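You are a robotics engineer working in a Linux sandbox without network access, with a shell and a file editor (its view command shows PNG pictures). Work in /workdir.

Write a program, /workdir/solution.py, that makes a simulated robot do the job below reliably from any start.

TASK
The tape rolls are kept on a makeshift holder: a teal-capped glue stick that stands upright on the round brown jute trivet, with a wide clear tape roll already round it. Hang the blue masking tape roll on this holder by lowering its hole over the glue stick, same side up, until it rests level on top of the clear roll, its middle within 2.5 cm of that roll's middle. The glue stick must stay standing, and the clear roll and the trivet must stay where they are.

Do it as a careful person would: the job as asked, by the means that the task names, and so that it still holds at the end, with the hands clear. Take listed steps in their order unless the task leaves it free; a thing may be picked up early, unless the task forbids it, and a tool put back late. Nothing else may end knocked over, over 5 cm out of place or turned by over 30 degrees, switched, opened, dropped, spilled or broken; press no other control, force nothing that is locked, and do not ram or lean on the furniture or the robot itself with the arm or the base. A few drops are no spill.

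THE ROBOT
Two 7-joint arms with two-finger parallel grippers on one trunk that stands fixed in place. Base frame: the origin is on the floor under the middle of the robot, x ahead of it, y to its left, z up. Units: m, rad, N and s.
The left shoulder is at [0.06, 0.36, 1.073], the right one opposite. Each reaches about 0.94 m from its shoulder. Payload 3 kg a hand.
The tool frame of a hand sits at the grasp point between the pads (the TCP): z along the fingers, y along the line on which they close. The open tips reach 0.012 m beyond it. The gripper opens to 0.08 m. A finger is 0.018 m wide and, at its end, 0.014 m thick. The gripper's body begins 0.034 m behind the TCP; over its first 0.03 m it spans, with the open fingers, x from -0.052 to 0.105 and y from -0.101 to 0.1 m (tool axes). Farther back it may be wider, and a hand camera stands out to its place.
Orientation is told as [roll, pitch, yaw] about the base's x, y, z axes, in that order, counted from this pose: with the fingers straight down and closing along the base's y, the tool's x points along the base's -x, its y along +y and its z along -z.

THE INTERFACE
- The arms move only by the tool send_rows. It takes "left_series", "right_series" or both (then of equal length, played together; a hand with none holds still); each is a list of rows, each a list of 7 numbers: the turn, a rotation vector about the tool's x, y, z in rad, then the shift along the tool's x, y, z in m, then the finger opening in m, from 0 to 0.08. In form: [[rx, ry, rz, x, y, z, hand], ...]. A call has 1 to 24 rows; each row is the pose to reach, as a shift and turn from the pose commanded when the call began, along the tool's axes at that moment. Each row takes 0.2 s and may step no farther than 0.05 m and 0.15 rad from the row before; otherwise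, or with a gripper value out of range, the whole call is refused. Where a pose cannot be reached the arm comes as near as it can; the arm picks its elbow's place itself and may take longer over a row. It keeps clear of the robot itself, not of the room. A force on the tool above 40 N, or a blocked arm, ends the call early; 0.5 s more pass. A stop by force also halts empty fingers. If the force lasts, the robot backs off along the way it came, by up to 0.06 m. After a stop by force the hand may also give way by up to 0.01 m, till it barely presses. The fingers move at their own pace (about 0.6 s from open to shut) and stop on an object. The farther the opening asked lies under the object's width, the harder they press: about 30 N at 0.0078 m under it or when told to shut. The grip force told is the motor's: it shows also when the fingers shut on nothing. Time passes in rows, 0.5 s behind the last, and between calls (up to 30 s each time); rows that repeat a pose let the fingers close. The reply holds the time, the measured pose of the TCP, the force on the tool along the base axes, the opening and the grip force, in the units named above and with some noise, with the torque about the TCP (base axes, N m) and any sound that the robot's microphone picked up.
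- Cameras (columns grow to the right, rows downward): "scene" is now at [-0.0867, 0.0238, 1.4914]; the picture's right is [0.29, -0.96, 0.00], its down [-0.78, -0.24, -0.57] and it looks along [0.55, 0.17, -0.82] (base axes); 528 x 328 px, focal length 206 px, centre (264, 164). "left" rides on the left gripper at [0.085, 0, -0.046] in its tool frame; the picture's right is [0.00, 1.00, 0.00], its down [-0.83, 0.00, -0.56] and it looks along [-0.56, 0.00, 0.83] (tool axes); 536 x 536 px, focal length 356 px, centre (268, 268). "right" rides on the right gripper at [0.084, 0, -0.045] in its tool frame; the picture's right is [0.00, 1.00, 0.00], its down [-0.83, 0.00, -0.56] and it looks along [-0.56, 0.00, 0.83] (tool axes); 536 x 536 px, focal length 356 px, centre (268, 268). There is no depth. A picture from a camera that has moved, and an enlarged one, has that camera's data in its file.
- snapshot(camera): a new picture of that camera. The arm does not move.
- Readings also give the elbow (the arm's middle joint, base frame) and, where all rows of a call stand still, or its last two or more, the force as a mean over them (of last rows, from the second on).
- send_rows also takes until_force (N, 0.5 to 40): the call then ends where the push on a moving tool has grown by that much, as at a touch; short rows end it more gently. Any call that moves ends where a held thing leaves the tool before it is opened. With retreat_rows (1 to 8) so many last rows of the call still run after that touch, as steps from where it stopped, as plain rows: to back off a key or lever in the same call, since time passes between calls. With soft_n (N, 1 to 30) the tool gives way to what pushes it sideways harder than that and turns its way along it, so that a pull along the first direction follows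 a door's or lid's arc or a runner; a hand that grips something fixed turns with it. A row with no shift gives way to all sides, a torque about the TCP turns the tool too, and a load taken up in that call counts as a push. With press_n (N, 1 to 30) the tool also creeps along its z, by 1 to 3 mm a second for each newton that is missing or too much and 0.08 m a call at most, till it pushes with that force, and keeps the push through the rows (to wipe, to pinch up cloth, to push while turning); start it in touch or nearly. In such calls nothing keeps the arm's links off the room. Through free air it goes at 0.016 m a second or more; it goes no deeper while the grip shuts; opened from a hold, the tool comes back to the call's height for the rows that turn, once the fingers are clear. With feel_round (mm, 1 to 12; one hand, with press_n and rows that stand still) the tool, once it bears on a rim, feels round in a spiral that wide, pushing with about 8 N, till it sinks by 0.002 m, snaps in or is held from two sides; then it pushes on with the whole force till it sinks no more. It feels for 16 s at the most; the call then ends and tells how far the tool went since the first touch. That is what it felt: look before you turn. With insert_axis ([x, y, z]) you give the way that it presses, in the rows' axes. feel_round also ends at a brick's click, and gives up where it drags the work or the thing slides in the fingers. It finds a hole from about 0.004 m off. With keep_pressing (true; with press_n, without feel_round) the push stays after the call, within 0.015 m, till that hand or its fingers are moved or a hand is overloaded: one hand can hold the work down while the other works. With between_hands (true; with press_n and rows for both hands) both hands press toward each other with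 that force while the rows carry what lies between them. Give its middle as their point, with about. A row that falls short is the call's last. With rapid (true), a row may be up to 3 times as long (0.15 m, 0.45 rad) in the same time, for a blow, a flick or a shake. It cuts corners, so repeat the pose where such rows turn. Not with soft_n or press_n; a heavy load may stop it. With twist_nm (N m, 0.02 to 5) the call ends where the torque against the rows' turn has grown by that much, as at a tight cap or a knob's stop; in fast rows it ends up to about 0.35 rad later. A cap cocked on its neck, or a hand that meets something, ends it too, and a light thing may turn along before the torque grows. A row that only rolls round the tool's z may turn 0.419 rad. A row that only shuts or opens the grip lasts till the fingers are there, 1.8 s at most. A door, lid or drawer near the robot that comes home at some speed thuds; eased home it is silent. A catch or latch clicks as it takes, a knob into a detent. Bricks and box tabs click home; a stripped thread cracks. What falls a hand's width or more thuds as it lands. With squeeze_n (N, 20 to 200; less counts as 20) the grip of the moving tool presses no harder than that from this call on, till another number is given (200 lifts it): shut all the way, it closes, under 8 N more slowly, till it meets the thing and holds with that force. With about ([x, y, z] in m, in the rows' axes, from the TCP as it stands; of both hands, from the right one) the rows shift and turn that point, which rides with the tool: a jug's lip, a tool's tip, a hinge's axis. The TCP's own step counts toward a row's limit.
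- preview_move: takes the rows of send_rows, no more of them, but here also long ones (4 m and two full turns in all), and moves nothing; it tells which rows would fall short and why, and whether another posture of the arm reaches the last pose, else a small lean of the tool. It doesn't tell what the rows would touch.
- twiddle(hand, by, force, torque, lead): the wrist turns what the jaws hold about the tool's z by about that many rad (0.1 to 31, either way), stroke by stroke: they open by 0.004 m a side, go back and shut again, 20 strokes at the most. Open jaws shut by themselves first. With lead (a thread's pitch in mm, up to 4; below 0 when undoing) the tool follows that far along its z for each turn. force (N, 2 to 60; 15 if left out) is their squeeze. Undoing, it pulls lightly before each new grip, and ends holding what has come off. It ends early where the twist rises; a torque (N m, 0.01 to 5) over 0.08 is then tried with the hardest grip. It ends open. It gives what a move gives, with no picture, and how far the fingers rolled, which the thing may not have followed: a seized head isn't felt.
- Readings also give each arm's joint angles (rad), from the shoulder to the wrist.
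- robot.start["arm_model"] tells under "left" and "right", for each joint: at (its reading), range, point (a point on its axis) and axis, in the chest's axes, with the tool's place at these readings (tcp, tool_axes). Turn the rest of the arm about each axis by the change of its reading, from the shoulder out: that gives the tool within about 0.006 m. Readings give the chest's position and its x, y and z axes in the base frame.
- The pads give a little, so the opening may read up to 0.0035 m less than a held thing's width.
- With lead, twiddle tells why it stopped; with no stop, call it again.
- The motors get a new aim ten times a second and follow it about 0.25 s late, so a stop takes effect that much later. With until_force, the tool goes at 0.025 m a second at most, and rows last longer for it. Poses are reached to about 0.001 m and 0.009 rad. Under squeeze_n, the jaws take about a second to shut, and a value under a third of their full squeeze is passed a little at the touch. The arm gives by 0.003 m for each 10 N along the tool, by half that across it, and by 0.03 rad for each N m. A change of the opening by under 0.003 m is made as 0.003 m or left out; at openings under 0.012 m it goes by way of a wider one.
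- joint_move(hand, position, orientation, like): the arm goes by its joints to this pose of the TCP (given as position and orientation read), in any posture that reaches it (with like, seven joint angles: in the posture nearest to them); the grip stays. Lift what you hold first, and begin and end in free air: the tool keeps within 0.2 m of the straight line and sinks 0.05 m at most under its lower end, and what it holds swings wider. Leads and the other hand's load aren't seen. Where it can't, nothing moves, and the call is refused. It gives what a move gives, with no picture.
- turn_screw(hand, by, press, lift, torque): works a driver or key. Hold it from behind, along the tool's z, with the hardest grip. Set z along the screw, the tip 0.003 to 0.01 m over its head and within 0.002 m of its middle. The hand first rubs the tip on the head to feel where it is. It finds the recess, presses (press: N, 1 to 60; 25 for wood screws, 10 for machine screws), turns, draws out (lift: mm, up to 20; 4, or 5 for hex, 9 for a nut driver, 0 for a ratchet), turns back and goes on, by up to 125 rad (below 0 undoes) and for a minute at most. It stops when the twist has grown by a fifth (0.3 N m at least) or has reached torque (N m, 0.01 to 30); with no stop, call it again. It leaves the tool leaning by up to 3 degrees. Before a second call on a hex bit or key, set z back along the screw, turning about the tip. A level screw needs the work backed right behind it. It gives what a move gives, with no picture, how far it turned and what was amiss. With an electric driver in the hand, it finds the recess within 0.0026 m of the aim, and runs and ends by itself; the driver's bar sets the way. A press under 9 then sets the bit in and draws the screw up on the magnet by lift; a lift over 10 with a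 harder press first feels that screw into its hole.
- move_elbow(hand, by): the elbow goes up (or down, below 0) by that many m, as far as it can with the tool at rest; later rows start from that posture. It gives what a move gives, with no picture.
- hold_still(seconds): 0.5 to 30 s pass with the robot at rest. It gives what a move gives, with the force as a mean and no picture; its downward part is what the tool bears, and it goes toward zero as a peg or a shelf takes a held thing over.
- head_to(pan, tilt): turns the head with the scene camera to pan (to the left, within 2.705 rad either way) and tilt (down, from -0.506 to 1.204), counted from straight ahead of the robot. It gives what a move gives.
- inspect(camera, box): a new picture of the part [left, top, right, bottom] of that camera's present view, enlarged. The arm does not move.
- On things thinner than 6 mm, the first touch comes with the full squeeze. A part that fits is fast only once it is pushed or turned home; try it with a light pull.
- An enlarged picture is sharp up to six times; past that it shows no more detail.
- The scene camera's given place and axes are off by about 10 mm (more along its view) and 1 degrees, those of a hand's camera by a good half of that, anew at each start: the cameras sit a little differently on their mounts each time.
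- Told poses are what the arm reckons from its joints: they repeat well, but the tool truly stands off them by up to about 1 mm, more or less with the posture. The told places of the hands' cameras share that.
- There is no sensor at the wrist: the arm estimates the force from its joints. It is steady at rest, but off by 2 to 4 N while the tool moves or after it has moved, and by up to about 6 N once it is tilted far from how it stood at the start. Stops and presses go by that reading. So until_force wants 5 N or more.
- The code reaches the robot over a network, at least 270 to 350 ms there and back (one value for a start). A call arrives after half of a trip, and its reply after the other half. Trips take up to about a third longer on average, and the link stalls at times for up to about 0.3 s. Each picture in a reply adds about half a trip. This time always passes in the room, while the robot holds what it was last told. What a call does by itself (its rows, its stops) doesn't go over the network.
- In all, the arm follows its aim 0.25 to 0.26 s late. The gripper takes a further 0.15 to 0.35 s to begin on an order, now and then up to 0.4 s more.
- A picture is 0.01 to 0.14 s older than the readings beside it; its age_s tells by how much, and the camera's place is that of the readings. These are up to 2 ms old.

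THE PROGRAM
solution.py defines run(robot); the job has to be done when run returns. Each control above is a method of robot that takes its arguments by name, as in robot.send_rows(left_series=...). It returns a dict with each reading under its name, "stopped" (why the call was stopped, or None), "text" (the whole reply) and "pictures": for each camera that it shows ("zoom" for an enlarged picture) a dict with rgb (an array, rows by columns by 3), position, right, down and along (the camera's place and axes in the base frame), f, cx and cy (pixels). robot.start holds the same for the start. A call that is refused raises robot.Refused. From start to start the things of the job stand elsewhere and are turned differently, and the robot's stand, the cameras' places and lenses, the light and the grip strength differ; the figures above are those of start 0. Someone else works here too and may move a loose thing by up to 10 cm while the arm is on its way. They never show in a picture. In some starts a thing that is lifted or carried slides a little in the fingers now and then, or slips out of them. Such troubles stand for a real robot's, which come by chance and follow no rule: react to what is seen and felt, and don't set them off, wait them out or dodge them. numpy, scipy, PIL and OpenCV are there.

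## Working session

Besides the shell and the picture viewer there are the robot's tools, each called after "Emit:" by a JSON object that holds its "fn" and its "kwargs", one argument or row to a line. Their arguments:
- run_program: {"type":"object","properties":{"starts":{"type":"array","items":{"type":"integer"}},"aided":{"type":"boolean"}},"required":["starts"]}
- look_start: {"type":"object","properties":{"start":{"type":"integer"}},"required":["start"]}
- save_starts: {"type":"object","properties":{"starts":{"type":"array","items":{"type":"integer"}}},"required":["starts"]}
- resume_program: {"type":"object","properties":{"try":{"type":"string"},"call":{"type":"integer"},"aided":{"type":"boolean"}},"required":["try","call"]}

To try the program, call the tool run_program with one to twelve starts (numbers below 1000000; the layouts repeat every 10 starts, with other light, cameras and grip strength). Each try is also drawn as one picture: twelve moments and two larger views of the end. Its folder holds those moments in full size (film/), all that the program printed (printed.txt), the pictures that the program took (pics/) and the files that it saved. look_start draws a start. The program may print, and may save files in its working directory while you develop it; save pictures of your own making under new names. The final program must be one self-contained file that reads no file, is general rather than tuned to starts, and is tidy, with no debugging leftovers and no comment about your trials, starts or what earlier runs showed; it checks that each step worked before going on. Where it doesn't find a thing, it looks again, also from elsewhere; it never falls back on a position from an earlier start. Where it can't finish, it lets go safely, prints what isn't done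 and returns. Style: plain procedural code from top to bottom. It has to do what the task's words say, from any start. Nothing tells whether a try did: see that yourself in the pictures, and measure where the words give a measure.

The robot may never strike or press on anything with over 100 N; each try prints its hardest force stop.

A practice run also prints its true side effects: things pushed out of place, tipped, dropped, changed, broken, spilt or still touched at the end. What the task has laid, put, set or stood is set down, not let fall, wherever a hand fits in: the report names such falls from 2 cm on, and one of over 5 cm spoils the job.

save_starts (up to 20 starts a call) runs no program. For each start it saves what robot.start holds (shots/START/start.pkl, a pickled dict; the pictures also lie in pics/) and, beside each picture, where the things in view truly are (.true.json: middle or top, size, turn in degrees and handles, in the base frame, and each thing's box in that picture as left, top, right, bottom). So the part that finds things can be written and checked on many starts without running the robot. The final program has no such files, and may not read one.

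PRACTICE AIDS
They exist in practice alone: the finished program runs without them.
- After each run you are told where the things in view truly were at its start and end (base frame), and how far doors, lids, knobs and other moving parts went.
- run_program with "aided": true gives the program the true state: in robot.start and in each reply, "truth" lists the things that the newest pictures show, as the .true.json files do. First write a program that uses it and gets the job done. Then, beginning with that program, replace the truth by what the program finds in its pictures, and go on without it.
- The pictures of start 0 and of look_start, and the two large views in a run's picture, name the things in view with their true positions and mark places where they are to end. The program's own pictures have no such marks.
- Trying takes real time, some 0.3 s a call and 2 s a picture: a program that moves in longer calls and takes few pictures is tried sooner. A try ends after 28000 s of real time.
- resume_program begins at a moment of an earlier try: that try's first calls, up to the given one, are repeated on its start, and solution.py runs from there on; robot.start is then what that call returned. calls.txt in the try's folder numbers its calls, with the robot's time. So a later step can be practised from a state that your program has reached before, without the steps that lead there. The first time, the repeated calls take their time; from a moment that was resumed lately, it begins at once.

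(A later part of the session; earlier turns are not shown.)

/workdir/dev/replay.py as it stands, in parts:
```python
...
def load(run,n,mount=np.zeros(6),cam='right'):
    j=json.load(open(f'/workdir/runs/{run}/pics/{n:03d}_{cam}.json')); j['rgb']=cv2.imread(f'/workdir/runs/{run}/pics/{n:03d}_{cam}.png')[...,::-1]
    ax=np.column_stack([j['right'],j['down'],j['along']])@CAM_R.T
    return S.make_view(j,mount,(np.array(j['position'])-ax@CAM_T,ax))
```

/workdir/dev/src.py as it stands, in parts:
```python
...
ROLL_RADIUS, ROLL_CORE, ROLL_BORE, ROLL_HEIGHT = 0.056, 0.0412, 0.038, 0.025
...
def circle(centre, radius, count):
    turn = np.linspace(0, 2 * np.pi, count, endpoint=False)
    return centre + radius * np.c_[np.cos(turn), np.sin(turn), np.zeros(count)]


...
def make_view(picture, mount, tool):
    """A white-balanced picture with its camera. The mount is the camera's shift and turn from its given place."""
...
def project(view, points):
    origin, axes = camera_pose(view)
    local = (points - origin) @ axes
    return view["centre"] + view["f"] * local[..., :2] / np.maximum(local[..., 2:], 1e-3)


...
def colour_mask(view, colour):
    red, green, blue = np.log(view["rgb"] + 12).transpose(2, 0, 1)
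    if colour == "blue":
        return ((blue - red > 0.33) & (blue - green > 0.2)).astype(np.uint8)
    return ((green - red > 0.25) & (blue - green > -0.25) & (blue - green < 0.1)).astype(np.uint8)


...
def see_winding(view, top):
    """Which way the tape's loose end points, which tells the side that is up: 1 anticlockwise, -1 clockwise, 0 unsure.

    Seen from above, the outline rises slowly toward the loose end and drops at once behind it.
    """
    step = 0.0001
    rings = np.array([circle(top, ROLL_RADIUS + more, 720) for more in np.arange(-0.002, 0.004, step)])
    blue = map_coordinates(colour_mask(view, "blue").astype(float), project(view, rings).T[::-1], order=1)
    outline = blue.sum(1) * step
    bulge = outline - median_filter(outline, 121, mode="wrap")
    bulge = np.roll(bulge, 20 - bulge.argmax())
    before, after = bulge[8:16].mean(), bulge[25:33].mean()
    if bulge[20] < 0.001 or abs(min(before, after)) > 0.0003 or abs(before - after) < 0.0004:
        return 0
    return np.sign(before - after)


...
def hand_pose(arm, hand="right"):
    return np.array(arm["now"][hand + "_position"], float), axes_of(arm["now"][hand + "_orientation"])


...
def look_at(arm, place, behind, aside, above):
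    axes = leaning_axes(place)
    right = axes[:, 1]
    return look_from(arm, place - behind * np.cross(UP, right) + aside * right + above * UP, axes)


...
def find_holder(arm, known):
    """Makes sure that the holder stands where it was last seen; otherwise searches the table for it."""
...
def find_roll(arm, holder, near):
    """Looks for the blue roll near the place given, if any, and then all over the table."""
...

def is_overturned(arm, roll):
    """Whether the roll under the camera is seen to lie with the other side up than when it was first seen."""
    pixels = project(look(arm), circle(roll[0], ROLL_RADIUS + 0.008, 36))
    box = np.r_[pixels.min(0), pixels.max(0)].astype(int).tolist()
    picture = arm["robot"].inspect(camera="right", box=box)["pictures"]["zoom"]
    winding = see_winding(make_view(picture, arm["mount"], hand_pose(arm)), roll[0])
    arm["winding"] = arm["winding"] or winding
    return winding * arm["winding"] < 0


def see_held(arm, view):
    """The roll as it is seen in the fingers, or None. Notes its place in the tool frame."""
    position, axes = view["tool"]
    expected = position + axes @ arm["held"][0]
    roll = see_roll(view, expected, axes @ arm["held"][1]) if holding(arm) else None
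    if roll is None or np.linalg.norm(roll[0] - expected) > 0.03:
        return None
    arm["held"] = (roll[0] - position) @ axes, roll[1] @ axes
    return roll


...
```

View /tmp/z.png

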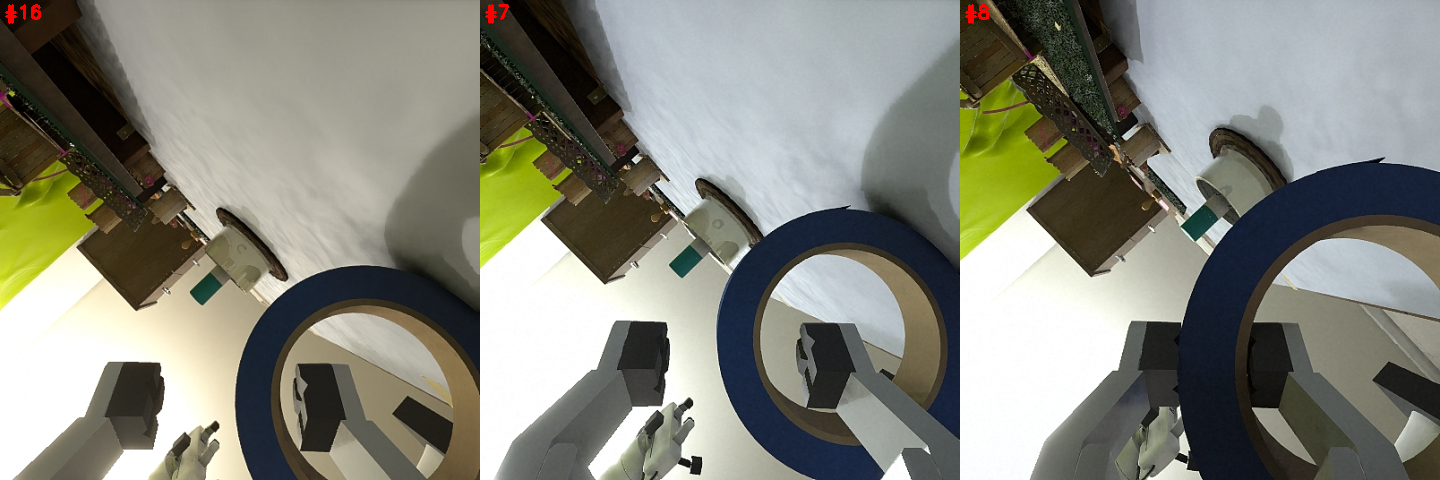

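```bash
cd /workdir && python3 - <<'E'
import pickle,numpy as np,cv2,glob
ims=[];n=0;tot=0
for r in sorted(glob.glob('runs/02[5-9]_*/zooms.pkl')):
    for k,(v,top,w) in enumerate(pickle.load(open(r,'rb'))):
        tot+=1
        if w==0:
            print(r,k,top.round(3)); ims.append(cv2.resize(np.clip(v['rgb'].astype(np.float32),0,255).astype(np.uint8)[...,::-1],(600,600)))
print(tot)
cv2.imwrite('/tmp/z.png',np.hstack(ims[:3]))
E
```

```text
runs/026_start8/zooms.pkl 1 [ 0.712 -0.169  0.786]
runs/029_start9/zooms.pkl 2 [ 0.666 -0.17   0.786]
55
```

View /tmp/z.png

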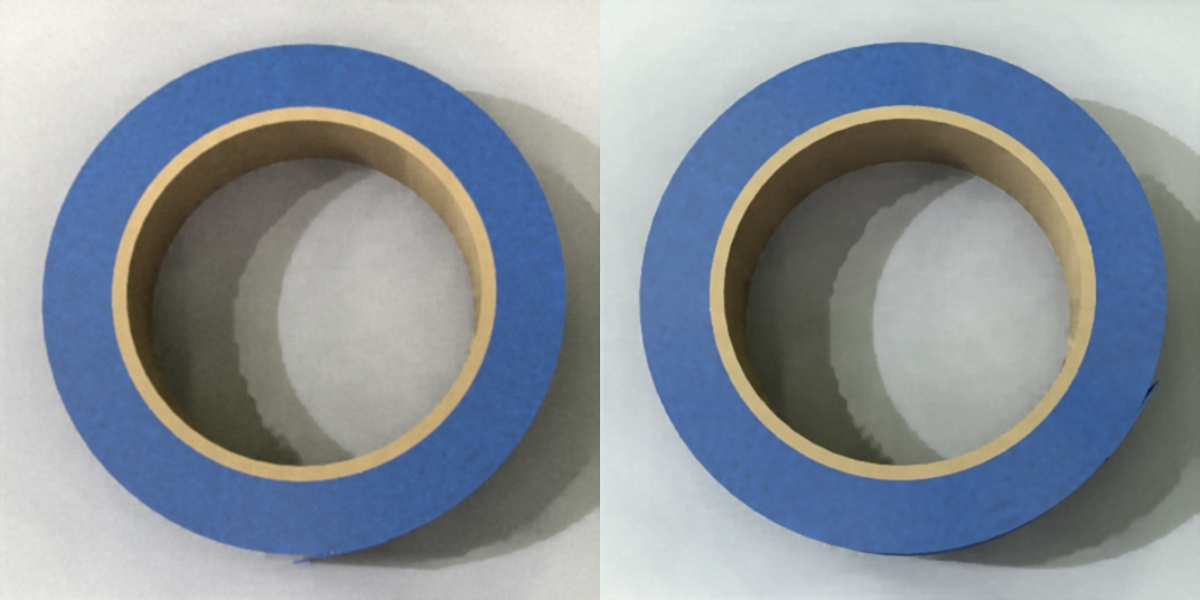

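```bash
cd /workdir && python3 - <<'E'
s=open('dev/src.py').read()
def rep(a,b):
    global s
    assert s.count(a)==1,(a,s.count(a)); s=s.replace(a,b)
i=s.index('def is_overturned'); j=s.index('def see_held')
s=s[:i]+'''def is_overturned(arm, roll):
    """Whether the roll is seen to lie with the other side up than when it was first seen."""
    arm["opening"] = 0.08
    for behind, aside in ((0.08, 0.015), (0.04, -0.01), (0.05, 0.03)):
        view = look_at(arm, roll[0], behind, aside, 0.13)
        pixels = project(view, circle(roll[0], ROLL_RADIUS + 0.008, 36)).clip(0, 2 * view["centre"])
        box = np.r_[pixels.min(0), pixels.max(0)].astype(int).tolist()
        picture = arm["robot"].inspect(camera="right", box=box)["pictures"]["zoom"]
        winding = see_winding(make_view(picture, arm["mount"], hand_pose(arm)), roll[0])
        if winding:
            arm["winding"] = arm["winding"] or winding
            return winding != arm["winding"]
    return False


'''+s[j:]
rep('''    if bulge[20] < 0.001 or abs(min(before, after)) > 0.0003 or abs(before - after) < 0.0004:
        return 0
''','''    if min(np.median(outline), bulge[20]) < 0.001 or abs(min(before, after)) > 0.0003 or abs(before - after) < 0.0004:
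        return 0
''')
open('dev/src.py','w').write(s)
E
python3 - <<'E'
import sys; sys.path.insert(0,'/workdir/dev')
import src as S, pickle, glob, numpy as np
from scipy.ndimage import map_coordinates
same=tot=0; meds=[]; false=0; nf=0; rng=np.random.default_rng(0)
for r in sorted(glob.glob('/workdir/runs/0[12]*/zooms.pkl')):
    for v,top,w in pickle.load(open(r,'rb')):
        v=dict(v,rgb=v['rgb'].astype(np.float32)); tot+=1; same+= S.see_winding(v,top)==w
        rings=np.array([S.circle(top,S.ROLL_RADIUS+m,720) for m in np.arange(-0.002,0.004,0.0001)])
        meds.append(np.median(map_coordinates(S.colour_mask(v,'blue').astype(float),S.project(v,rings).T[::-1],order=1).sum(1))*0.1)
        a=rng.uniform(0,6.28); d=rng.uniform(0.005,0.1); x=S.see_winding(v,top+d*np.array([np.cos(a),np.sin(a),0])); nf+=1; false+= x!=0
        if x: print('shifted',round(d,3),x,w)
print(same,tot,np.percentile(meds,[0,5,50,100]).round(2),false,nf)
E
grep -n inspect runs/029_start9/calls.txt runs/026_start8/calls.txt
```

```text
runs/029_start9/calls.txt:12:12 19.5 s inspect
runs/029_start9/calls.txt:58:58 98.1 s inspect
runs/029_start9/calls.txt:109:109 187.5 s inspect
runs/029_start9/calls.txt:137:137 228.8 s inspect
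runs/026_start8/calls.txt:12:12 19.4 s inspect
runs/026_start8/calls.txt:58:58 96.0 s inspect
runs/026_start8/calls.txt:84:84 128.4 s inspect
runs/026_start8/calls.txt:130:130 209.2 s inspect
runs/026_start8/calls.txt:154:154 239.6 s inspectTraceback (most recent call last):
  File "<stdin>", line 6, in <module>
ValueError: too many values to unpack (expected 3)
```

```bash
cd /workdir && python3 - <<'E'
import sys; sys.path.insert(0,'/workdir/dev')
import src as S, pickle, glob, numpy as np
from scipy.ndimage import map_coordinates
same=tot=0; meds=[]; false=0; nf=0; rng=np.random.default_rng(0)
for r in sorted(glob.glob('/workdir/runs/0[12]*/zooms.pkl')):
    for z in pickle.load(open(r,'rb')):
        if len(z)!=3: continue
        v,top,w=z
        v=dict(v,rgb=v['rgb'].astype(np.float32)); tot+=1; same+= S.see_winding(v,top)==w
        rings=np.array([S.circle(top,S.ROLL_RADIUS+m,720) for m in np.arange(-0.002,0.004,0.0001)])
        meds.append(np.median(map_coordinates(S.colour_mask(v,'blue').astype(float),S.project(v,rings).T[::-1],order=1).sum(1))*0.1)
        a=rng.uniform(0,6.28); d=rng.uniform(0.005,0.1); x=S.see_winding(v,top+d*np.array([np.cos(a),np.sin(a),0])); nf+=1; false+= x!=0
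        if x: print('shifted',round(d,3),x,w)
print(same,tot,np.percentile(meds,[0,5,50,100]).round(2),false,nf)
E
cat dev/src.py dev/trace.py > solution.py && cat >> solution.py <<'E'


def _run(robot):
    arm = {"robot": robot, "now": robot.start, "opening": 0.08, "mount": np.zeros(6), "travel height": 0.91, "mat": np.inf, "winding": 0}
    holder = find_holder(arm, None); roll = find_roll(arm, holder, None)
    for behind, aside in ((0.08, 0.015), (0.04, -0.01), (0.05, 0.03)):
        view = look_at(arm, roll[0], behind, aside, 0.13)
        pixels = project(view, circle(roll[0], ROLL_RADIUS + 0.008, 36)).clip(0, 2 * view["centre"])
        box = np.r_[pixels.min(0), pixels.max(0)].astype(int).tolist()
        picture = arm["robot"].inspect(camera="right", box=box)["pictures"]["zoom"]
        print(box, see_winding(make_view(picture, arm["mount"], hand_pose(arm)), roll[0]))
    print(is_overturned(arm, roll), arm['winding'])
E
```

```text
89 89 [1.69 1.85 1.98 2.29] 0 89
```

Emit:
{"fn": "resume_program", "kwargs": {
  "try": "026_start8",
  "call": 58,
  "aided": true
}}

```text
start 8: the program ran to its end; ended at 118 s after 23 calls; force stops 0; side effects: masking tape tipped; picture: runs/030_start8/film.png
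truly, at the start (base frame, m): masking tape middle [0.667, -0.102, 0.772], turned -82.0 degrees; wide tape roll middle [0.78, 0.1, 0.79], turned -90.0 degrees; glue stick cap middle [0.78, 0.1, 0.849], turned -90.0 degrees; glue stick middle [0.78, 0.1, 0.808], turned -90.0 degrees; round jute trivet middle [0.78, 0.1, 0.763], turned -90.0 degrees; pen stand with a star middle [0.959, 0.342, 0.802], turned -114.0 degrees
truly, at the end (base frame, m): 
truly, parts that move: bead box lid turns from 0 (shut) to 150 (open) degrees: -0 at the start, -0 to -0 on the way, -0 at the end
[138, 168, 333, 358] 0
[171, 222, 373, 427] -1.0
[110, 207, 310, 407] -1.0
False -1.0
```

Emit:
{"fn": "resume_program", "kwargs": {
  "try": "029_start9",
  "call": 109,
  "aided": true
}}

```text
start 9: the program ran to its end; ended at 208 s after 20 calls; force stops 0; side effects: none; picture: runs/031_start9/film.png
truly, at the start (base frame, m): masking tape middle [0.784, -0.121, 0.772], turned 108.0 degrees; wide tape roll middle [0.73, 0.1, 0.79], turned -90.0 degrees; glue stick cap middle [0.73, 0.1, 0.849], turned -90.0 degrees; glue stick middle [0.73, 0.1, 0.808], turned -90.0 degrees; round jute trivet middle [0.73, 0.1, 0.763], turned -90.0 degrees; white tape liner middle [0.935, -0.293, 0.832], its own corners [[0.941, -0.269, 0.831], [0.899, -0.341, 0.829], [0.918, -0.327, 0.831], [0.977, -0.255, 0.838]], 100% lying open; pen stand with a star middle [0.909, 0.342, 0.802], turned -114.0 degrees; white tape liner middle [0.971, -0.259, 0.835], its own corners [[0.941, -0.222, 0.835], [0.991, -0.301, 0.83], [1.0, -0.296, 0.834], [0.965, -0.235, 0.84]], 100% lying open; white tape liner middle [0.987, -0.218, 0.839], its own corners [[0.986, -0.183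, 0.838], [0.97, -0.246, 0.837], [0.992, -0.229, 0.838], [0.992, -0.182, 0.838]], 100% lying open; white tape liner middle [0.988, -0.294, 0.831], its own corners [[0.985, -0.286, 0.831], [0.966, -0.312, 0.831], [1.015, -0.292, 0.832], [1.017, -0.281, 0.83]], 100% lying open
truly, at the end (base frame, m): masking tape middle [0.663, -0.169, 0.772], turned -11.0 degrees; wide tape roll middle [0.73, 0.1, 0.79], turned -90.0 degrees; glue stick cap middle [0.73, 0.1, 0.849], turned -90.0 degrees; glue stick middle [0.73, 0.1, 0.808], turned -90.0 degrees; round jute trivet middle [0.73, 0.1, 0.763], turned -90.0 degrees; white tape liner middle [0.971, -0.259, 0.835], its own corners [[0.941, -0.222, 0.835], [0.991, -0.301, 0.83], [1.0, -0.296, 0.834], [0.965, -0.235, 0.84]], 100% lying open; bead box lid middle [1.006, -0.331, 0.857], turned to -0.0 degrees (shut 0.0, open 150.0); clear bead box middle [1.006, -0.331, 0.842], turned -140.0 degrees
truly, parts that move: bead box lid turns from 0 (shut) to 150 (open) degrees: -0 at the start, -0 to -0 on the way, -0 at the end
[149, 149, 347, 341] 1.0
[186, 205, 391, 410] 1.0
[125, 189, 329, 392] 1.0
False 1.0
```

```bash
cd /workdir && cat dev/src.py dev/trace.py dev/prelude5.py > solution.py
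```

```text
(no output)
```

Emit:
{"fn": "run_program", "kwargs": {
  "starts": [2,4,5,8],
  "aided": true
}}

```text
start 2: the program ran to its end; ended at 368 s after 252 calls; force stops 0; side effects: none; picture: runs/032_start2/film.png
truly, at the start (base frame, m): masking tape middle [0.802, -0.114, 0.772], turned 129.0 degrees; wide tape roll middle [0.78, 0.1, 0.79], turned -90.0 degrees; glue stick cap middle [0.78, 0.1, 0.849], turned -90.0 degrees; glue stick middle [0.78, 0.1, 0.808], turned -90.0 degrees; round jute trivet middle [0.78, 0.1, 0.763], turned -90.0 degrees; white tape liner middle [0.985, -0.293, 0.832], its own corners [[0.991, -0.269, 0.831], [0.949, -0.342, 0.829], [0.968, -0.327, 0.831], [1.027, -0.255, 0.838]], 100% lying open; pen stand with a star middle [0.959, 0.342, 0.802], turned -114.0 degrees; white tape liner middle [1.021, -0.26, 0.835], its own corners [[0.991, -0.222, 0.835], [1.041, -0.301, 0.83], [1.05, -0.296, 0.834], [1.015, -0.235, 0.84]], 100% lying open; wood chip middle [0.96, -0.02, 0.838], turned -115.0 degrees; white tape liner middle [1.037, -0.218, 0.839], its own corners [[1.036, -0.184, 0.838], [1.02, -0.246, 0.837], [1.042, -0.229, 0.838], [1.042, -0.182, 0.838]], 100% lying open
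truly, at the end (base frame, m): masking tape middle [0.779, 0.091, 0.825], turned 171.0 degrees; wide tape roll middle [0.78, 0.1, 0.79], turned -90.0 degrees; glue stick cap middle [0.78, 0.1, 0.849], turned -90.0 degrees; glue stick middle [0.78, 0.1, 0.808], turned -90.0 degrees; round jute trivet middle [0.78, 0.1, 0.763], turned -90.0 degrees; wood chip middle [0.96, -0.02, 0.838], turned -115.0 degrees
case None
winding 1.0 at [ 0.801 -0.115  0.784]
winding 1.0 at [ 0.799 -0.116  0.784]
winding 1.0 at [0.778 0.089 0.837]
winding -1.0 at [ 0.703 -0.057  0.784]
winding -1.0 at [ 0.686 -0.127  0.784]
winding -1.0 at [ 0.681 -0.13   0.784]
winding -1.0 at [ 0.679 -0.135  0.785]
winding 1.0 at [ 0.707 -0.17   0.784]
winding 1.0 at [ 0.703 -0.241  0.784]
winding 1.0 at [ 0.703 -0.241  0.784]
winding 1.0 at [0.777 0.09  0.837]
Done: the blue roll rests level on the clear roll, round the standing glue stick.

start 4: the program ran to its end; ended at 130 s after 87 calls; force stops 0; side effects: none; picture: runs/032_start4/film.png
truly, at the start (base frame, m): masking tape middle [0.764, -0.144, 0.772], turned 74.0 degrees; wide tape roll middle [0.78, 0.1, 0.79], turned -90.0 degrees; glue stick cap middle [0.78, 0.1, 0.849], turned -90.0 degrees; glue stick middle [0.78, 0.1, 0.808], turned -90.0 degrees; round jute trivet middle [0.78, 0.1, 0.763], turned -90.0 degrees; white tape liner middle [0.985, -0.293, 0.832], its own corners [[0.991, -0.269, 0.831], [0.949, -0.342, 0.829], [0.968, -0.327, 0.831], [1.027, -0.255, 0.838]], 100% lying open; white tape liner middle [1.021, -0.26, 0.835], its own corners [[0.991, -0.222, 0.835], [1.041, -0.301, 0.83], [1.05, -0.296, 0.834], [1.015, -0.235, 0.84]], 100% lying open
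truly, at the end (base frame, m): masking tape middle [0.782, 0.091, 0.825], turned 100.0 degrees; wide tape roll middle [0.78, 0.1, 0.79], turned -90.0 degrees; glue stick cap middle [0.78, 0.1, 0.849], turned -90.0 degrees; glue stick middle [0.78, 0.1, 0.808], turned -90.0 degrees; round jute trivet middle [0.78, 0.1, 0.763], turned -90.0 degrees; wood chip middle [0.96, -0.02, 0.838], turned -115.0 degrees
case (-1.2, -0.1, -0.3)
winding 1.0 at [ 0.764 -0.144  0.785]
winding 1.0 at [ 0.842 -0.161  0.785]
stood False [ 0.681 -0.2    0.816] [0.89 0.46 0.  ]
winding 1.0 at [ 0.838 -0.162  0.785]
winding 1.0 at [0.782 0.091 0.838]
Done: the blue roll rests level on the clear roll, round the standing glue stick.

start 5: the program ran to its end; ended at 164 s after 105 calls; force stops 0; side effects: none; picture: runs/032_start5/film.png
truly, at the start (base frame, m): masking tape middle [0.717, -0.14, 0.772], turned 138.0 degrees; wide tape roll middle [0.78, 0.1, 0.79], turned -90.0 degrees; glue stick cap middle [0.78, 0.1, 0.849], turned -90.0 degrees; glue stick middle [0.78, 0.1, 0.808], turned -90.0 degrees; round jute trivet middle [0.78, 0.1, 0.763], turned -90.0 degrees; pen stand with a star middle [0.959, 0.342, 0.802], turned -114.0 degrees
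truly, at the end (base frame, m): masking tape middle [0.78, 0.091, 0.825], turned 128.0 degrees; wide tape roll middle [0.78, 0.1, 0.79], turned -90.0 degrees; glue stick cap middle [0.78, 0.1, 0.849], turned -90.0 degrees; glue stick middle [0.78, 0.1, 0.808], turned -90.0 degrees; round jute trivet middle [0.78, 0.1, 0.763], turned -90.0 degrees; wood chip middle [0.96, -0.02, 0.838], turned -115.0 degrees
truly, parts that move: bead box lid turns from 0 (shut) to 150 (open) degrees: -0 at the start, -0 to -0 on the way, -0 at the end
case (0.25, -0.03, -0.3)
winding 1.0 at [ 0.717 -0.14   0.786]
winding 1.0 at [ 0.775 -0.179  0.786]
stood True [ 0.751 -0.199  0.817] [-0.33  0.94  0.  ]
winding 1.0 at [ 0.72  -0.197  0.785]
winding 1.0 at [0.779 0.091 0.839]
Done: the blue roll rests level on the clear roll, round the standing glue stick.

start 8: the program ran to its end; ended at 121 s after 78 calls; force stops 0; side effects: none; picture: runs/032_start8/film.png
truly, at the start (base frame, m): masking tape middle [0.667, -0.102, 0.772], turned -82.0 degrees; wide tape roll middle [0.78, 0.1, 0.79], turned -90.0 degrees; glue stick cap middle [0.78, 0.1, 0.849], turned -90.0 degrees; glue stick middle [0.78, 0.1, 0.808], turned -90.0 degrees; round jute trivet middle [0.78, 0.1, 0.763], turned -90.0 degrees; pen stand with a star middle [0.959, 0.342, 0.802], turned -114.0 degrees
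truly, at the end (base frame, m): masking tape middle [0.781, 0.091, 0.825], turned -71.0 degrees; wide tape roll middle [0.78, 0.1, 0.79], turned -90.0 degrees; glue stick cap middle [0.78, 0.1, 0.849], turned -90.0 degrees; glue stick middle [0.78, 0.1, 0.808], turned -90.0 degrees; round jute trivet middle [0.78, 0.1, 0.763], turned -90.0 degrees; wood chip middle [0.96, -0.02, 0.838], turned -115.0 degrees
case (-1.55, -0.12, -0.25)
winding 1.0 at [ 0.667 -0.101  0.786]
stood False [ 0.66  -0.149  0.817] [0.98 0.22 0.  ]
winding 1.0 at [ 0.668 -0.099  0.785]
winding 1.0 at [0.781 0.093 0.839]
Done: the blue roll rests level on the clear roll, round the standing glue stick.
```

```bash
cd /workdir && grep -n -E "left the tool|set_down|turn_over|lay_flat|pick_up|put_on_holder|line_up -> None|see_standing -> \(|see_held -> None|go_over -> False|see_winding -> 0|^grip" runs/032_start2/trace.txt | sed 's/F=\[[^]]*\] q=\[[^]]*\]//; s/; the commanded.*//; s/(right hand)//' | cut -c1-170
```

```text
39:grip -> None goal 0.0000 t=31.9 at [0.8068, -0.1615, 0.78] w=0.0194  
40:move -> False goal [0.8068, -0.1615, 0.9082] t=33.4 at [0.8062, -0.1624, 0.8445] w=0.0  stopped in row 4 : the held thing left the tool
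41:pick_up -> False
64:grip -> None goal 0.0000 t=55.7 at [0.8061, -0.1627, 0.7788] w=0.0194  
69:pick_up -> True
90:grip -> None goal 0.0270 t=68.7 at [0.7958, 0.0476, 0.837] w=0.027  
91:put_on_holder -> True
114:grip -> None goal 0.0000 t=88.8 at [0.794, 0.0455, 0.8311] w=0.0189  
119:pick_up -> True
125:grip -> None goal 0.0269 t=104.7 at [0.7399, -0.1605, 0.8495] w=0.0269  
126:set_down -> True
127:grip -> None goal 0.0500 t=106.6 at [0.7399, -0.1605, 0.8495] w=0.0499  
138:grip -> None goal 0.0000 t=128.4 at [0.7419, -0.1744, 0.8489] w=0.019  
143:pick_up -> True
144:move -> False goal [0.7021, -0.1248, 0.9082] t=131.8 at [0.7024, -0.1251, 0.9088] w=0.0  stopped in row 2 : the held thing left the tool
145:set_down -> False
146:lay_flat -> None
147:turn_over -> None
172:pick_up -> False
199:grip -> None goal 0.0000 t=176.6 at [0.6935, -0.1731, 0.7794] w=0.0194  
200:move -> False goal [0.6935, -0.1731, 0.9082] t=178.5 at [0.6937, -0.1732, 0.8725] w=0.0  stopped in row 6 : the held thing left the tool
201:pick_up -> False
224:grip -> None goal 0.0000 t=198.2 at [0.6894, -0.1767, 0.7802] w=0.0194  
225:move -> False goal [0.6894, -0.1767, 0.9082] t=200.0 at [0.6889, -0.1768, 0.8547] w=0.0  stopped in row 5 : the held thing left the tool
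226:pick_up -> False
249:grip -> None goal 0.0000 t=219.9 at [0.686, -0.1819, 0.78] w=0.0194  
254:pick_up -> True
260:grip -> None goal 0.0274 t=235.4 at [0.7391, -0.1588, 0.8484] w=0.0274  
261:set_down -> True
262:grip -> None goal 0.0500 t=236.9 at [0.7391, -0.1588, 0.8485] w=0.0502  
272:pick_up -> False
281:grip -> None goal 0.0000 t=263.5 at [0.7596, -0.1607, 0.851] w=0.0189  
286:pick_up -> True
292:grip -> None goal 0.0266 t=278.6 at [0.7006, -0.1243, 0.7796] w=0.0266  
293:set_down -> True
294:lay_flat -> None
295:turn_over -> None
318:grip -> None goal 0.0000 t=299.4 at [0.7114, -0.2167, 0.7785] w=0.0179  
319:move -> False goal [0.7114, -0.2167, 0.9082] t=301.9 at [0.7117, -0.2165, 0.9088] w=0.0  stopped in row 7 : the held thing left the tool
320:pick_up -> False
346:pick_up -> False
369:grip -> None goal 0.0000 t=342.8 at [0.7027, -0.2876, 0.7831] w=0.019  
374:pick_up -> True
395:grip -> None goal 0.0270 t=356.9 at [0.7968, 0.0477, 0.8358] w=0.027  
396:put_on_holder -> True
```

```bash
cd /workdir && awk 'length>120{print FILENAME": "FNR": "length}' dev/src.py; python3 -m pyflakes dev/src.py 2>&1 | head; python3 - <<'E'
import ast,re
s=open('/workdir/dev/src.py').read(); t=ast.parse(s)
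names=[n.name for n in t.body if isinstance(n,ast.FunctionDef)]
for n in t.body:
    if isinstance(n,ast.Assign):
        for x in ast.walk(n.targets[0]):
            if isinstance(x,ast.Name): names.append(x.id)
print([n for n in names if len(re.findall(r'\b'+n+r'\b',s))<2])
E
sed -n 360,445p dev/src.py; sed -n 545,760p dev/src.py
```

```text
python3.13: No module named pyflakes
['run']
            holder["cap"] = top
            return True
    return False


# ---------------------------------------------------------------- the arm

def hand_pose(arm, hand="right"):
    return np.array(arm["now"][hand + "_position"], float), axes_of(arm["now"][hand + "_orientation"])


def rows_to(arm, position, axes, step=0.035, hand="right"):
    here, frame = hand_pose(arm, hand)
    first, last = angles_of(frame), angles_of(axes)
    count = int(max(np.linalg.norm(position - here) / step, np.abs(last - first).sum() / 0.14)) + 1
    return [np.r_[Rotation.from_matrix(frame.T @ axes_of(first + share * (last - first))).as_rotvec(),
                  share * (position - here) @ frame, arm["opening"]].tolist()
            for share in np.arange(1, count + 1) / count]


def move(arm, position, axes, step=0.035, hand="right", **stops):
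    """Moves a hand along a straight line and tells whether it got there."""
    for _ in range(4):
        rows = rows_to(arm, position, axes, step, hand)
        arm["now"] = arm["robot"].send_rows(**{hand + "_series": rows[:24]}, **stops)
        if arm["now"]["stopped"] or len(rows) <= 24:
            break
    return not arm["now"]["stopped"] and np.linalg.norm(hand_pose(arm, hand)[0] - position) < 0.006


def overhead(arm, position):
    """The point at travel height to and from which a place is reached: right above it, but in front of the mat."""
    return np.array([min(position[0], arm["mat"] - BEFORE_MAT), position[1], arm["travel height"]])


def drawn_out(arm, position):
    """The point low over the table to which a roll under the mat is drawn before it is lifted."""
    return np.r_[overhead(arm, position)[:2], position[2] + 0.015]


def go_over(arm, position, axes):
    """Goes to the point overhead of a pose and tells whether the hand can reach down to that pose from there.

    A wrist that is bent the wrong way for it is swung round, higher up and with the fingers pointing steeply down.
    """
    above = overhead(arm, position)
    for swing in ([], [0.0, -1.2], [0.0]):
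        for turn in swing:
            move(arm, above + 0.1 * UP, steep_axes(position, turn))
        arrived = move(arm, above, axes)
        verdict = arm["robot"].preview_move(right_series=rows_to(arm, position, axes)[-1:])["text"]
        if "another posture of the arm reaches" not in verdict:
            break
    return arrived and "fall short" not in verdict


def rise(arm):
    """Goes up to travel height, with a held roll not before it is out from under the mat."""
    position, axes = hand_pose(arm)
    goal = overhead(arm, position)
    if goal[2] - position[2] < 0.004:
        return True
    if holding(arm) and apart(position, goal) > 0.01 and not move(arm, drawn_out(arm, position), axes, step=0.015):
        return False
    return move(arm, goal, axes, step=0.02)


def grip(arm, opening):
    arm["opening"] = opening
    arm["now"] = arm["robot"].send_rows(right_series=[[0, 0, 0, 0, 0, 0, opening]] * 2)


def let_go(arm):
    grip(arm, min(arm["now"]["right_gripper_width"] + 0.008, 0.08))


def holding(arm):
    return arm["opening"] == 0 and arm["now"]["right_gripper_width"] > 0.01


def look(arm):
    return make_view(arm["robot"].snapshot(camera="right")["pictures"]["right"], arm["mount"], hand_pose(arm))


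def look_from(arm, position, axes):
    if not any(rise(arm) for _ in range(2)):
    return min(points[:, 2].min() - holder["table"], gap_to_mat(points, arm["mat"], holder["table"]),
               gap(points, holder["cap"], CAP_RADIUS), gap(points, holder["rim"], CLEAR_RADIUS),
               gap(points, holder["trivet"], TRIVET_RADIUS))


def pinch_point(roll, axes, side):
    """Where the TCP goes to pinch the roll's wall on the tool's right (side 1) or left (side -1)."""
    top, normal = roll
    return top - GRIP_DEPTH * normal + axes @ [0, side * (ROLL_RADIUS + ROLL_BORE) / 2, -PAD_MIDDLE]


def choose_grasp(arm, roll, holder):
    """Approach point, position, axes and opening for a pinch that is in reach and has room, or None."""
    for opening, margin in ((WIDE_OPENING, 0.005), (NARROW_OPENING, 0.002)):
        for turn, side in product((0.0, -0.4, 0.4, -0.8, 0.7, -1.2), (1, -1)):
            axes = leaning_axes(*roll, turn)
            position = pinch_point(roll, axes, side)
            if room_for_hand(arm, holder, position, axes, opening) > margin and go_over(arm, position, axes):
                return position + 0.35 * (overhead(arm, position) - position), position, axes, opening
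    return None


def draw_nearer(arm, roll, holder):
    """Drags a roll that lies too far back for a grasp toward the robot, with the fingertips on its near side."""
    top, axes = roll[0], leaning_axes(roll[0])
    back = 0.05 * np.cross(axes[:, 1], UP)
    touch = top + back + 0.012 * UP
    arm["opening"] = 0.012
    if not (off_holder(top, holder) and off_holder(top + back, holder)
            and room_for_hand(arm, holder, touch, axes, arm["opening"]) > 0.002):
        raise RuntimeError("the hand cannot get at the blue roll")
    if go_over(arm, touch, axes) and move(arm, touch + 0.01 * UP, axes):
        move(arm, touch - 0.005 * UP, axes, step=0.003, until_force=5)
        move(arm, hand_pose(arm)[0] - 0.004 * UP, axes)
        move(arm, hand_pose(arm)[0] + back, axes, step=0.012)


def pick_up(arm, roll, grasp):
    """Takes the roll by its wall and lifts it. False if it has moved meanwhile or does not stay in the fingers."""
    approach, position, axes, arm["opening"] = grasp
    if not (go_over(arm, approach, axes) and move(arm, approach, axes)):
        return False
    seen = see_roll(look(arm), *roll)
    if seen is None or apart(seen[0], roll[0]) > 0.005 or not move(arm, position, axes, step=0.01, until_force=8):
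        return False
    grip(arm, 0.0)
    arm["held"] = (roll[0] - position) @ axes, roll[1] @ axes
    return holding(arm) and rise(arm) and see_held(arm, look(arm)) is not None


def carrying_pose(arm, top, normal=UP):
    """The tool pose that brings the middle of the held roll's top face to the point given, facing that way."""
    axes = leaning_axes(top, normal)
    axes = Rotation.from_rotvec(np.cross(axes @ arm["held"][1], normal)).as_matrix() @ axes
    return top - axes @ arm["held"][0], axes


def choose_seat(arm, holder):
    """The place on the clear roll that leaves most room between the opened hand and the stick; None if too little."""
    outline = hand_points(NARROW_OPENING)
    seats = circle(holder["rim"] + ROLL_HEIGHT * UP, SIDESTEP, 72)
    poses = [carrying_pose(arm, seat) for seat in seats]
    room = [gap(position + outline @ axes.T, holder["cap"], CAP_RADIUS) for position, axes in poses]
    return seats[np.argmax(room)] if max(room) > 0.002 else None


def line_up(arm, holder, height):
    """Brings the roll to a height over its seat until it is seen there, level. Gives the seat, or None."""
    seat = choose_seat(arm, holder)
    for _ in range(4):
        if seat is None or not move(arm, *carrying_pose(arm, seat + height * UP), step=0.025):
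            break
        view = look(arm)
        roll = see_held(arm, view)
        if roll is None or (height == OVER_STICK and not cap_in_place(view, holder)):
            break
        seat = choose_seat(arm, holder)
        if seat is not None and np.linalg.norm(roll[0] - seat - height * UP) < 0.003 and tilt(roll[1]) < 3:
            return seat
    return None


def put_on_holder(arm, holder):
    """Lowers the roll over the stick, and lets go only once it is felt and seen to rest on the clear roll."""
    seat = None if line_up(arm, holder, OVER_STICK) is None else line_up(arm, holder, OVER_SEAT)
    if seat is None:
        return False
    for slack in (0.003, 0.004, 0.005, 0.006):
        move(arm, *carrying_pose(arm, seat - 2 * slack * UP), step=0.003, until_force=5)
        roll = see_held(arm, look(arm))
        if roll is None:
            break
        if arm["now"]["stopped"] and roll[0][2] - seat[2] < slack and hangs_well(roll, holder):
            let_go(arm)
            return True
    return False


def set_down(arm, top, normal=UP):
    """Brings the held roll over a place on the table, turns it to face that way, lowers it and lets go."""
    position, axes = carrying_pose(arm, top, normal)
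    if not (rise(arm) and move(arm, overhead(arm, position), hand_pose(arm)[1]) and go_over(arm, position, axes)
            and holding(arm) and move(arm, position + 0.02 * UP, axes)):
        return False
    for _ in range(3):
        move(arm, position - 0.015 * UP, axes, step=0.003, until_force=6)
        if hand_pose(arm)[0][2] < position[2] + 0.005:
            break
    let_go(arm)
    return True


def lay_flat(arm, holder, roll):
    """Takes a roll that stands on its rim by the face given, and lays it down with that face up."""
    for _ in range(3):
        axes = leaning_axes(*roll)
        position = pinch_point(roll, axes, np.sign(axes[2, 1]))
        approach = position + 0.05 * roll[1]
        if min(room_for_hand(arm, holder, at, axes, WIDE_OPENING) for at in (approach, position)) < 0.005:
            raise RuntimeError("the hand cannot get at the blue roll, which stands on its rim")
        if pick_up(arm, roll, (approach, position, axes, WIDE_OPENING)):
            set_down(arm, arm["resting place"])
            return
        roll = see_roll(look(arm), *roll)
        if roll is None or not stands(roll, holder["table"]):
            return


def turn_over(arm, holder):
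    """Stands the held roll on its rim and lays it down from its other face."""
    middle = np.r_[(holder["trivet"] + TURNING_PLACE)[:2], holder["table"] + ROLL_RADIUS]
    face = np.sign(arm["held"][0][1]) * leaning_axes(middle)[:, 1]
    arm["resting place"] = resting_place(middle, holder)
    if not set_down(arm, middle + ROLL_HEIGHT / 2 * face, face):
        return
    grip(arm, SETTLING_OPENING)
    position, axes = hand_pose(arm)
    high = position + 0.13 * UP
    way_round = [(position + 0.04 * face, axes), (high + 0.04 * face, axes), (high, steep_axes(middle)),
                 (high - 0.06 * face, leaning_axes(middle, -face))]
    if all(move(arm, *pose, step=0.02) for pose in way_round):
        lay_flat(arm, holder, (middle - ROLL_HEIGHT / 2 * face, -face))


def resting_place(top, holder):
    """The place on the table at a point, or beside it where the holder is too near."""
    away = max(0.16 - apart(top, holder["trivet"]), 0) * unit((top - holder["trivet"])[:2])
    return np.r_[top[:2] + away, holder["table"] + ROLL_HEIGHT]


def off_holder(top, holder):
    return apart(top, holder["trivet"]) > ROLL_RADIUS + TRIVET_RADIUS


def hangs_well(roll, holder):
    top, normal = roll
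    seat = holder["rim"] + ROLL_HEIGHT * UP
    return apart(top, seat) < 0.02 and abs(top[2] - seat[2]) < 0.006 and tilt(normal) < 5


def hang_roll(arm):
    """Looks at holder and roll, and does what is still lacking, until the roll is seen to hang on the holder."""
    if not move(arm, LEFT_PARKING, hand_pose(arm, "left")[1], hand="left"):
        raise RuntimeError("the left hand cannot get out of the way")
    holder = near = None
    for attempt in range(ATTEMPTS + 1):
        holder = find_holder(arm, holder)
        if holding(arm):
            near = arm["resting place"] = resting_place(arm["resting place"], holder)
            set_down(arm, near)
            continue
        roll = find_roll(arm, holder, near)
        standing, near = stands(roll, holder["table"]), roll[0]
        overturned = not standing and is_overturned(arm, roll)
        if hangs_well(roll, holder) and not overturned:
            return
        if attempt == ATTEMPTS:
            break
        if off_holder(near, holder) or "resting place" not in arm:
            arm["resting place"] = resting_place(overhead(arm, near), holder)
        if standing:
            lay_flat(arm, holder, roll)
            near = arm["resting place"]
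            continue
        grasp = choose_grasp(arm, roll, holder)
        if grasp is None:
            draw_nearer(arm, roll, holder)
        elif not pick_up(arm, roll, grasp):
            continue
        elif overturned:
            turn_over(arm, holder)
            near = arm["resting place"]
        elif put_on_holder(arm, holder):
            near = holder["rim"] + ROLL_HEIGHT * UP
    raise RuntimeError(f"{ATTEMPTS} attempts have failed")


def run(robot):
    arm = {"robot": robot, "now": robot.start, "opening": 0.08, "mount": np.zeros(6),
           "travel height": 0.0, "mat": np.inf, "winding": 0}
    try:
        hang_roll(arm)
        print("Done: the blue roll rests level on the clear roll, round the standing glue stick.")
    except (RuntimeError, robot.Refused) as reason:
        print(f"Not done: the blue roll is not seen to hang on the holder, for {reason}.")
    if holding(arm):
        set_down(arm, arm["resting place"])
    if rise(arm):
        move(arm, LOOK_OUTS[0], leaning_axes(LOOK_OUTS[0]))
```

```bash
cd /workdir && cp dev/src.py solution.py && cp dev/src.py dev/src_v5.py && grep -c "" solution.py && grep -nE "open\(|pickle|truth" solution.py
```

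```text
753
```

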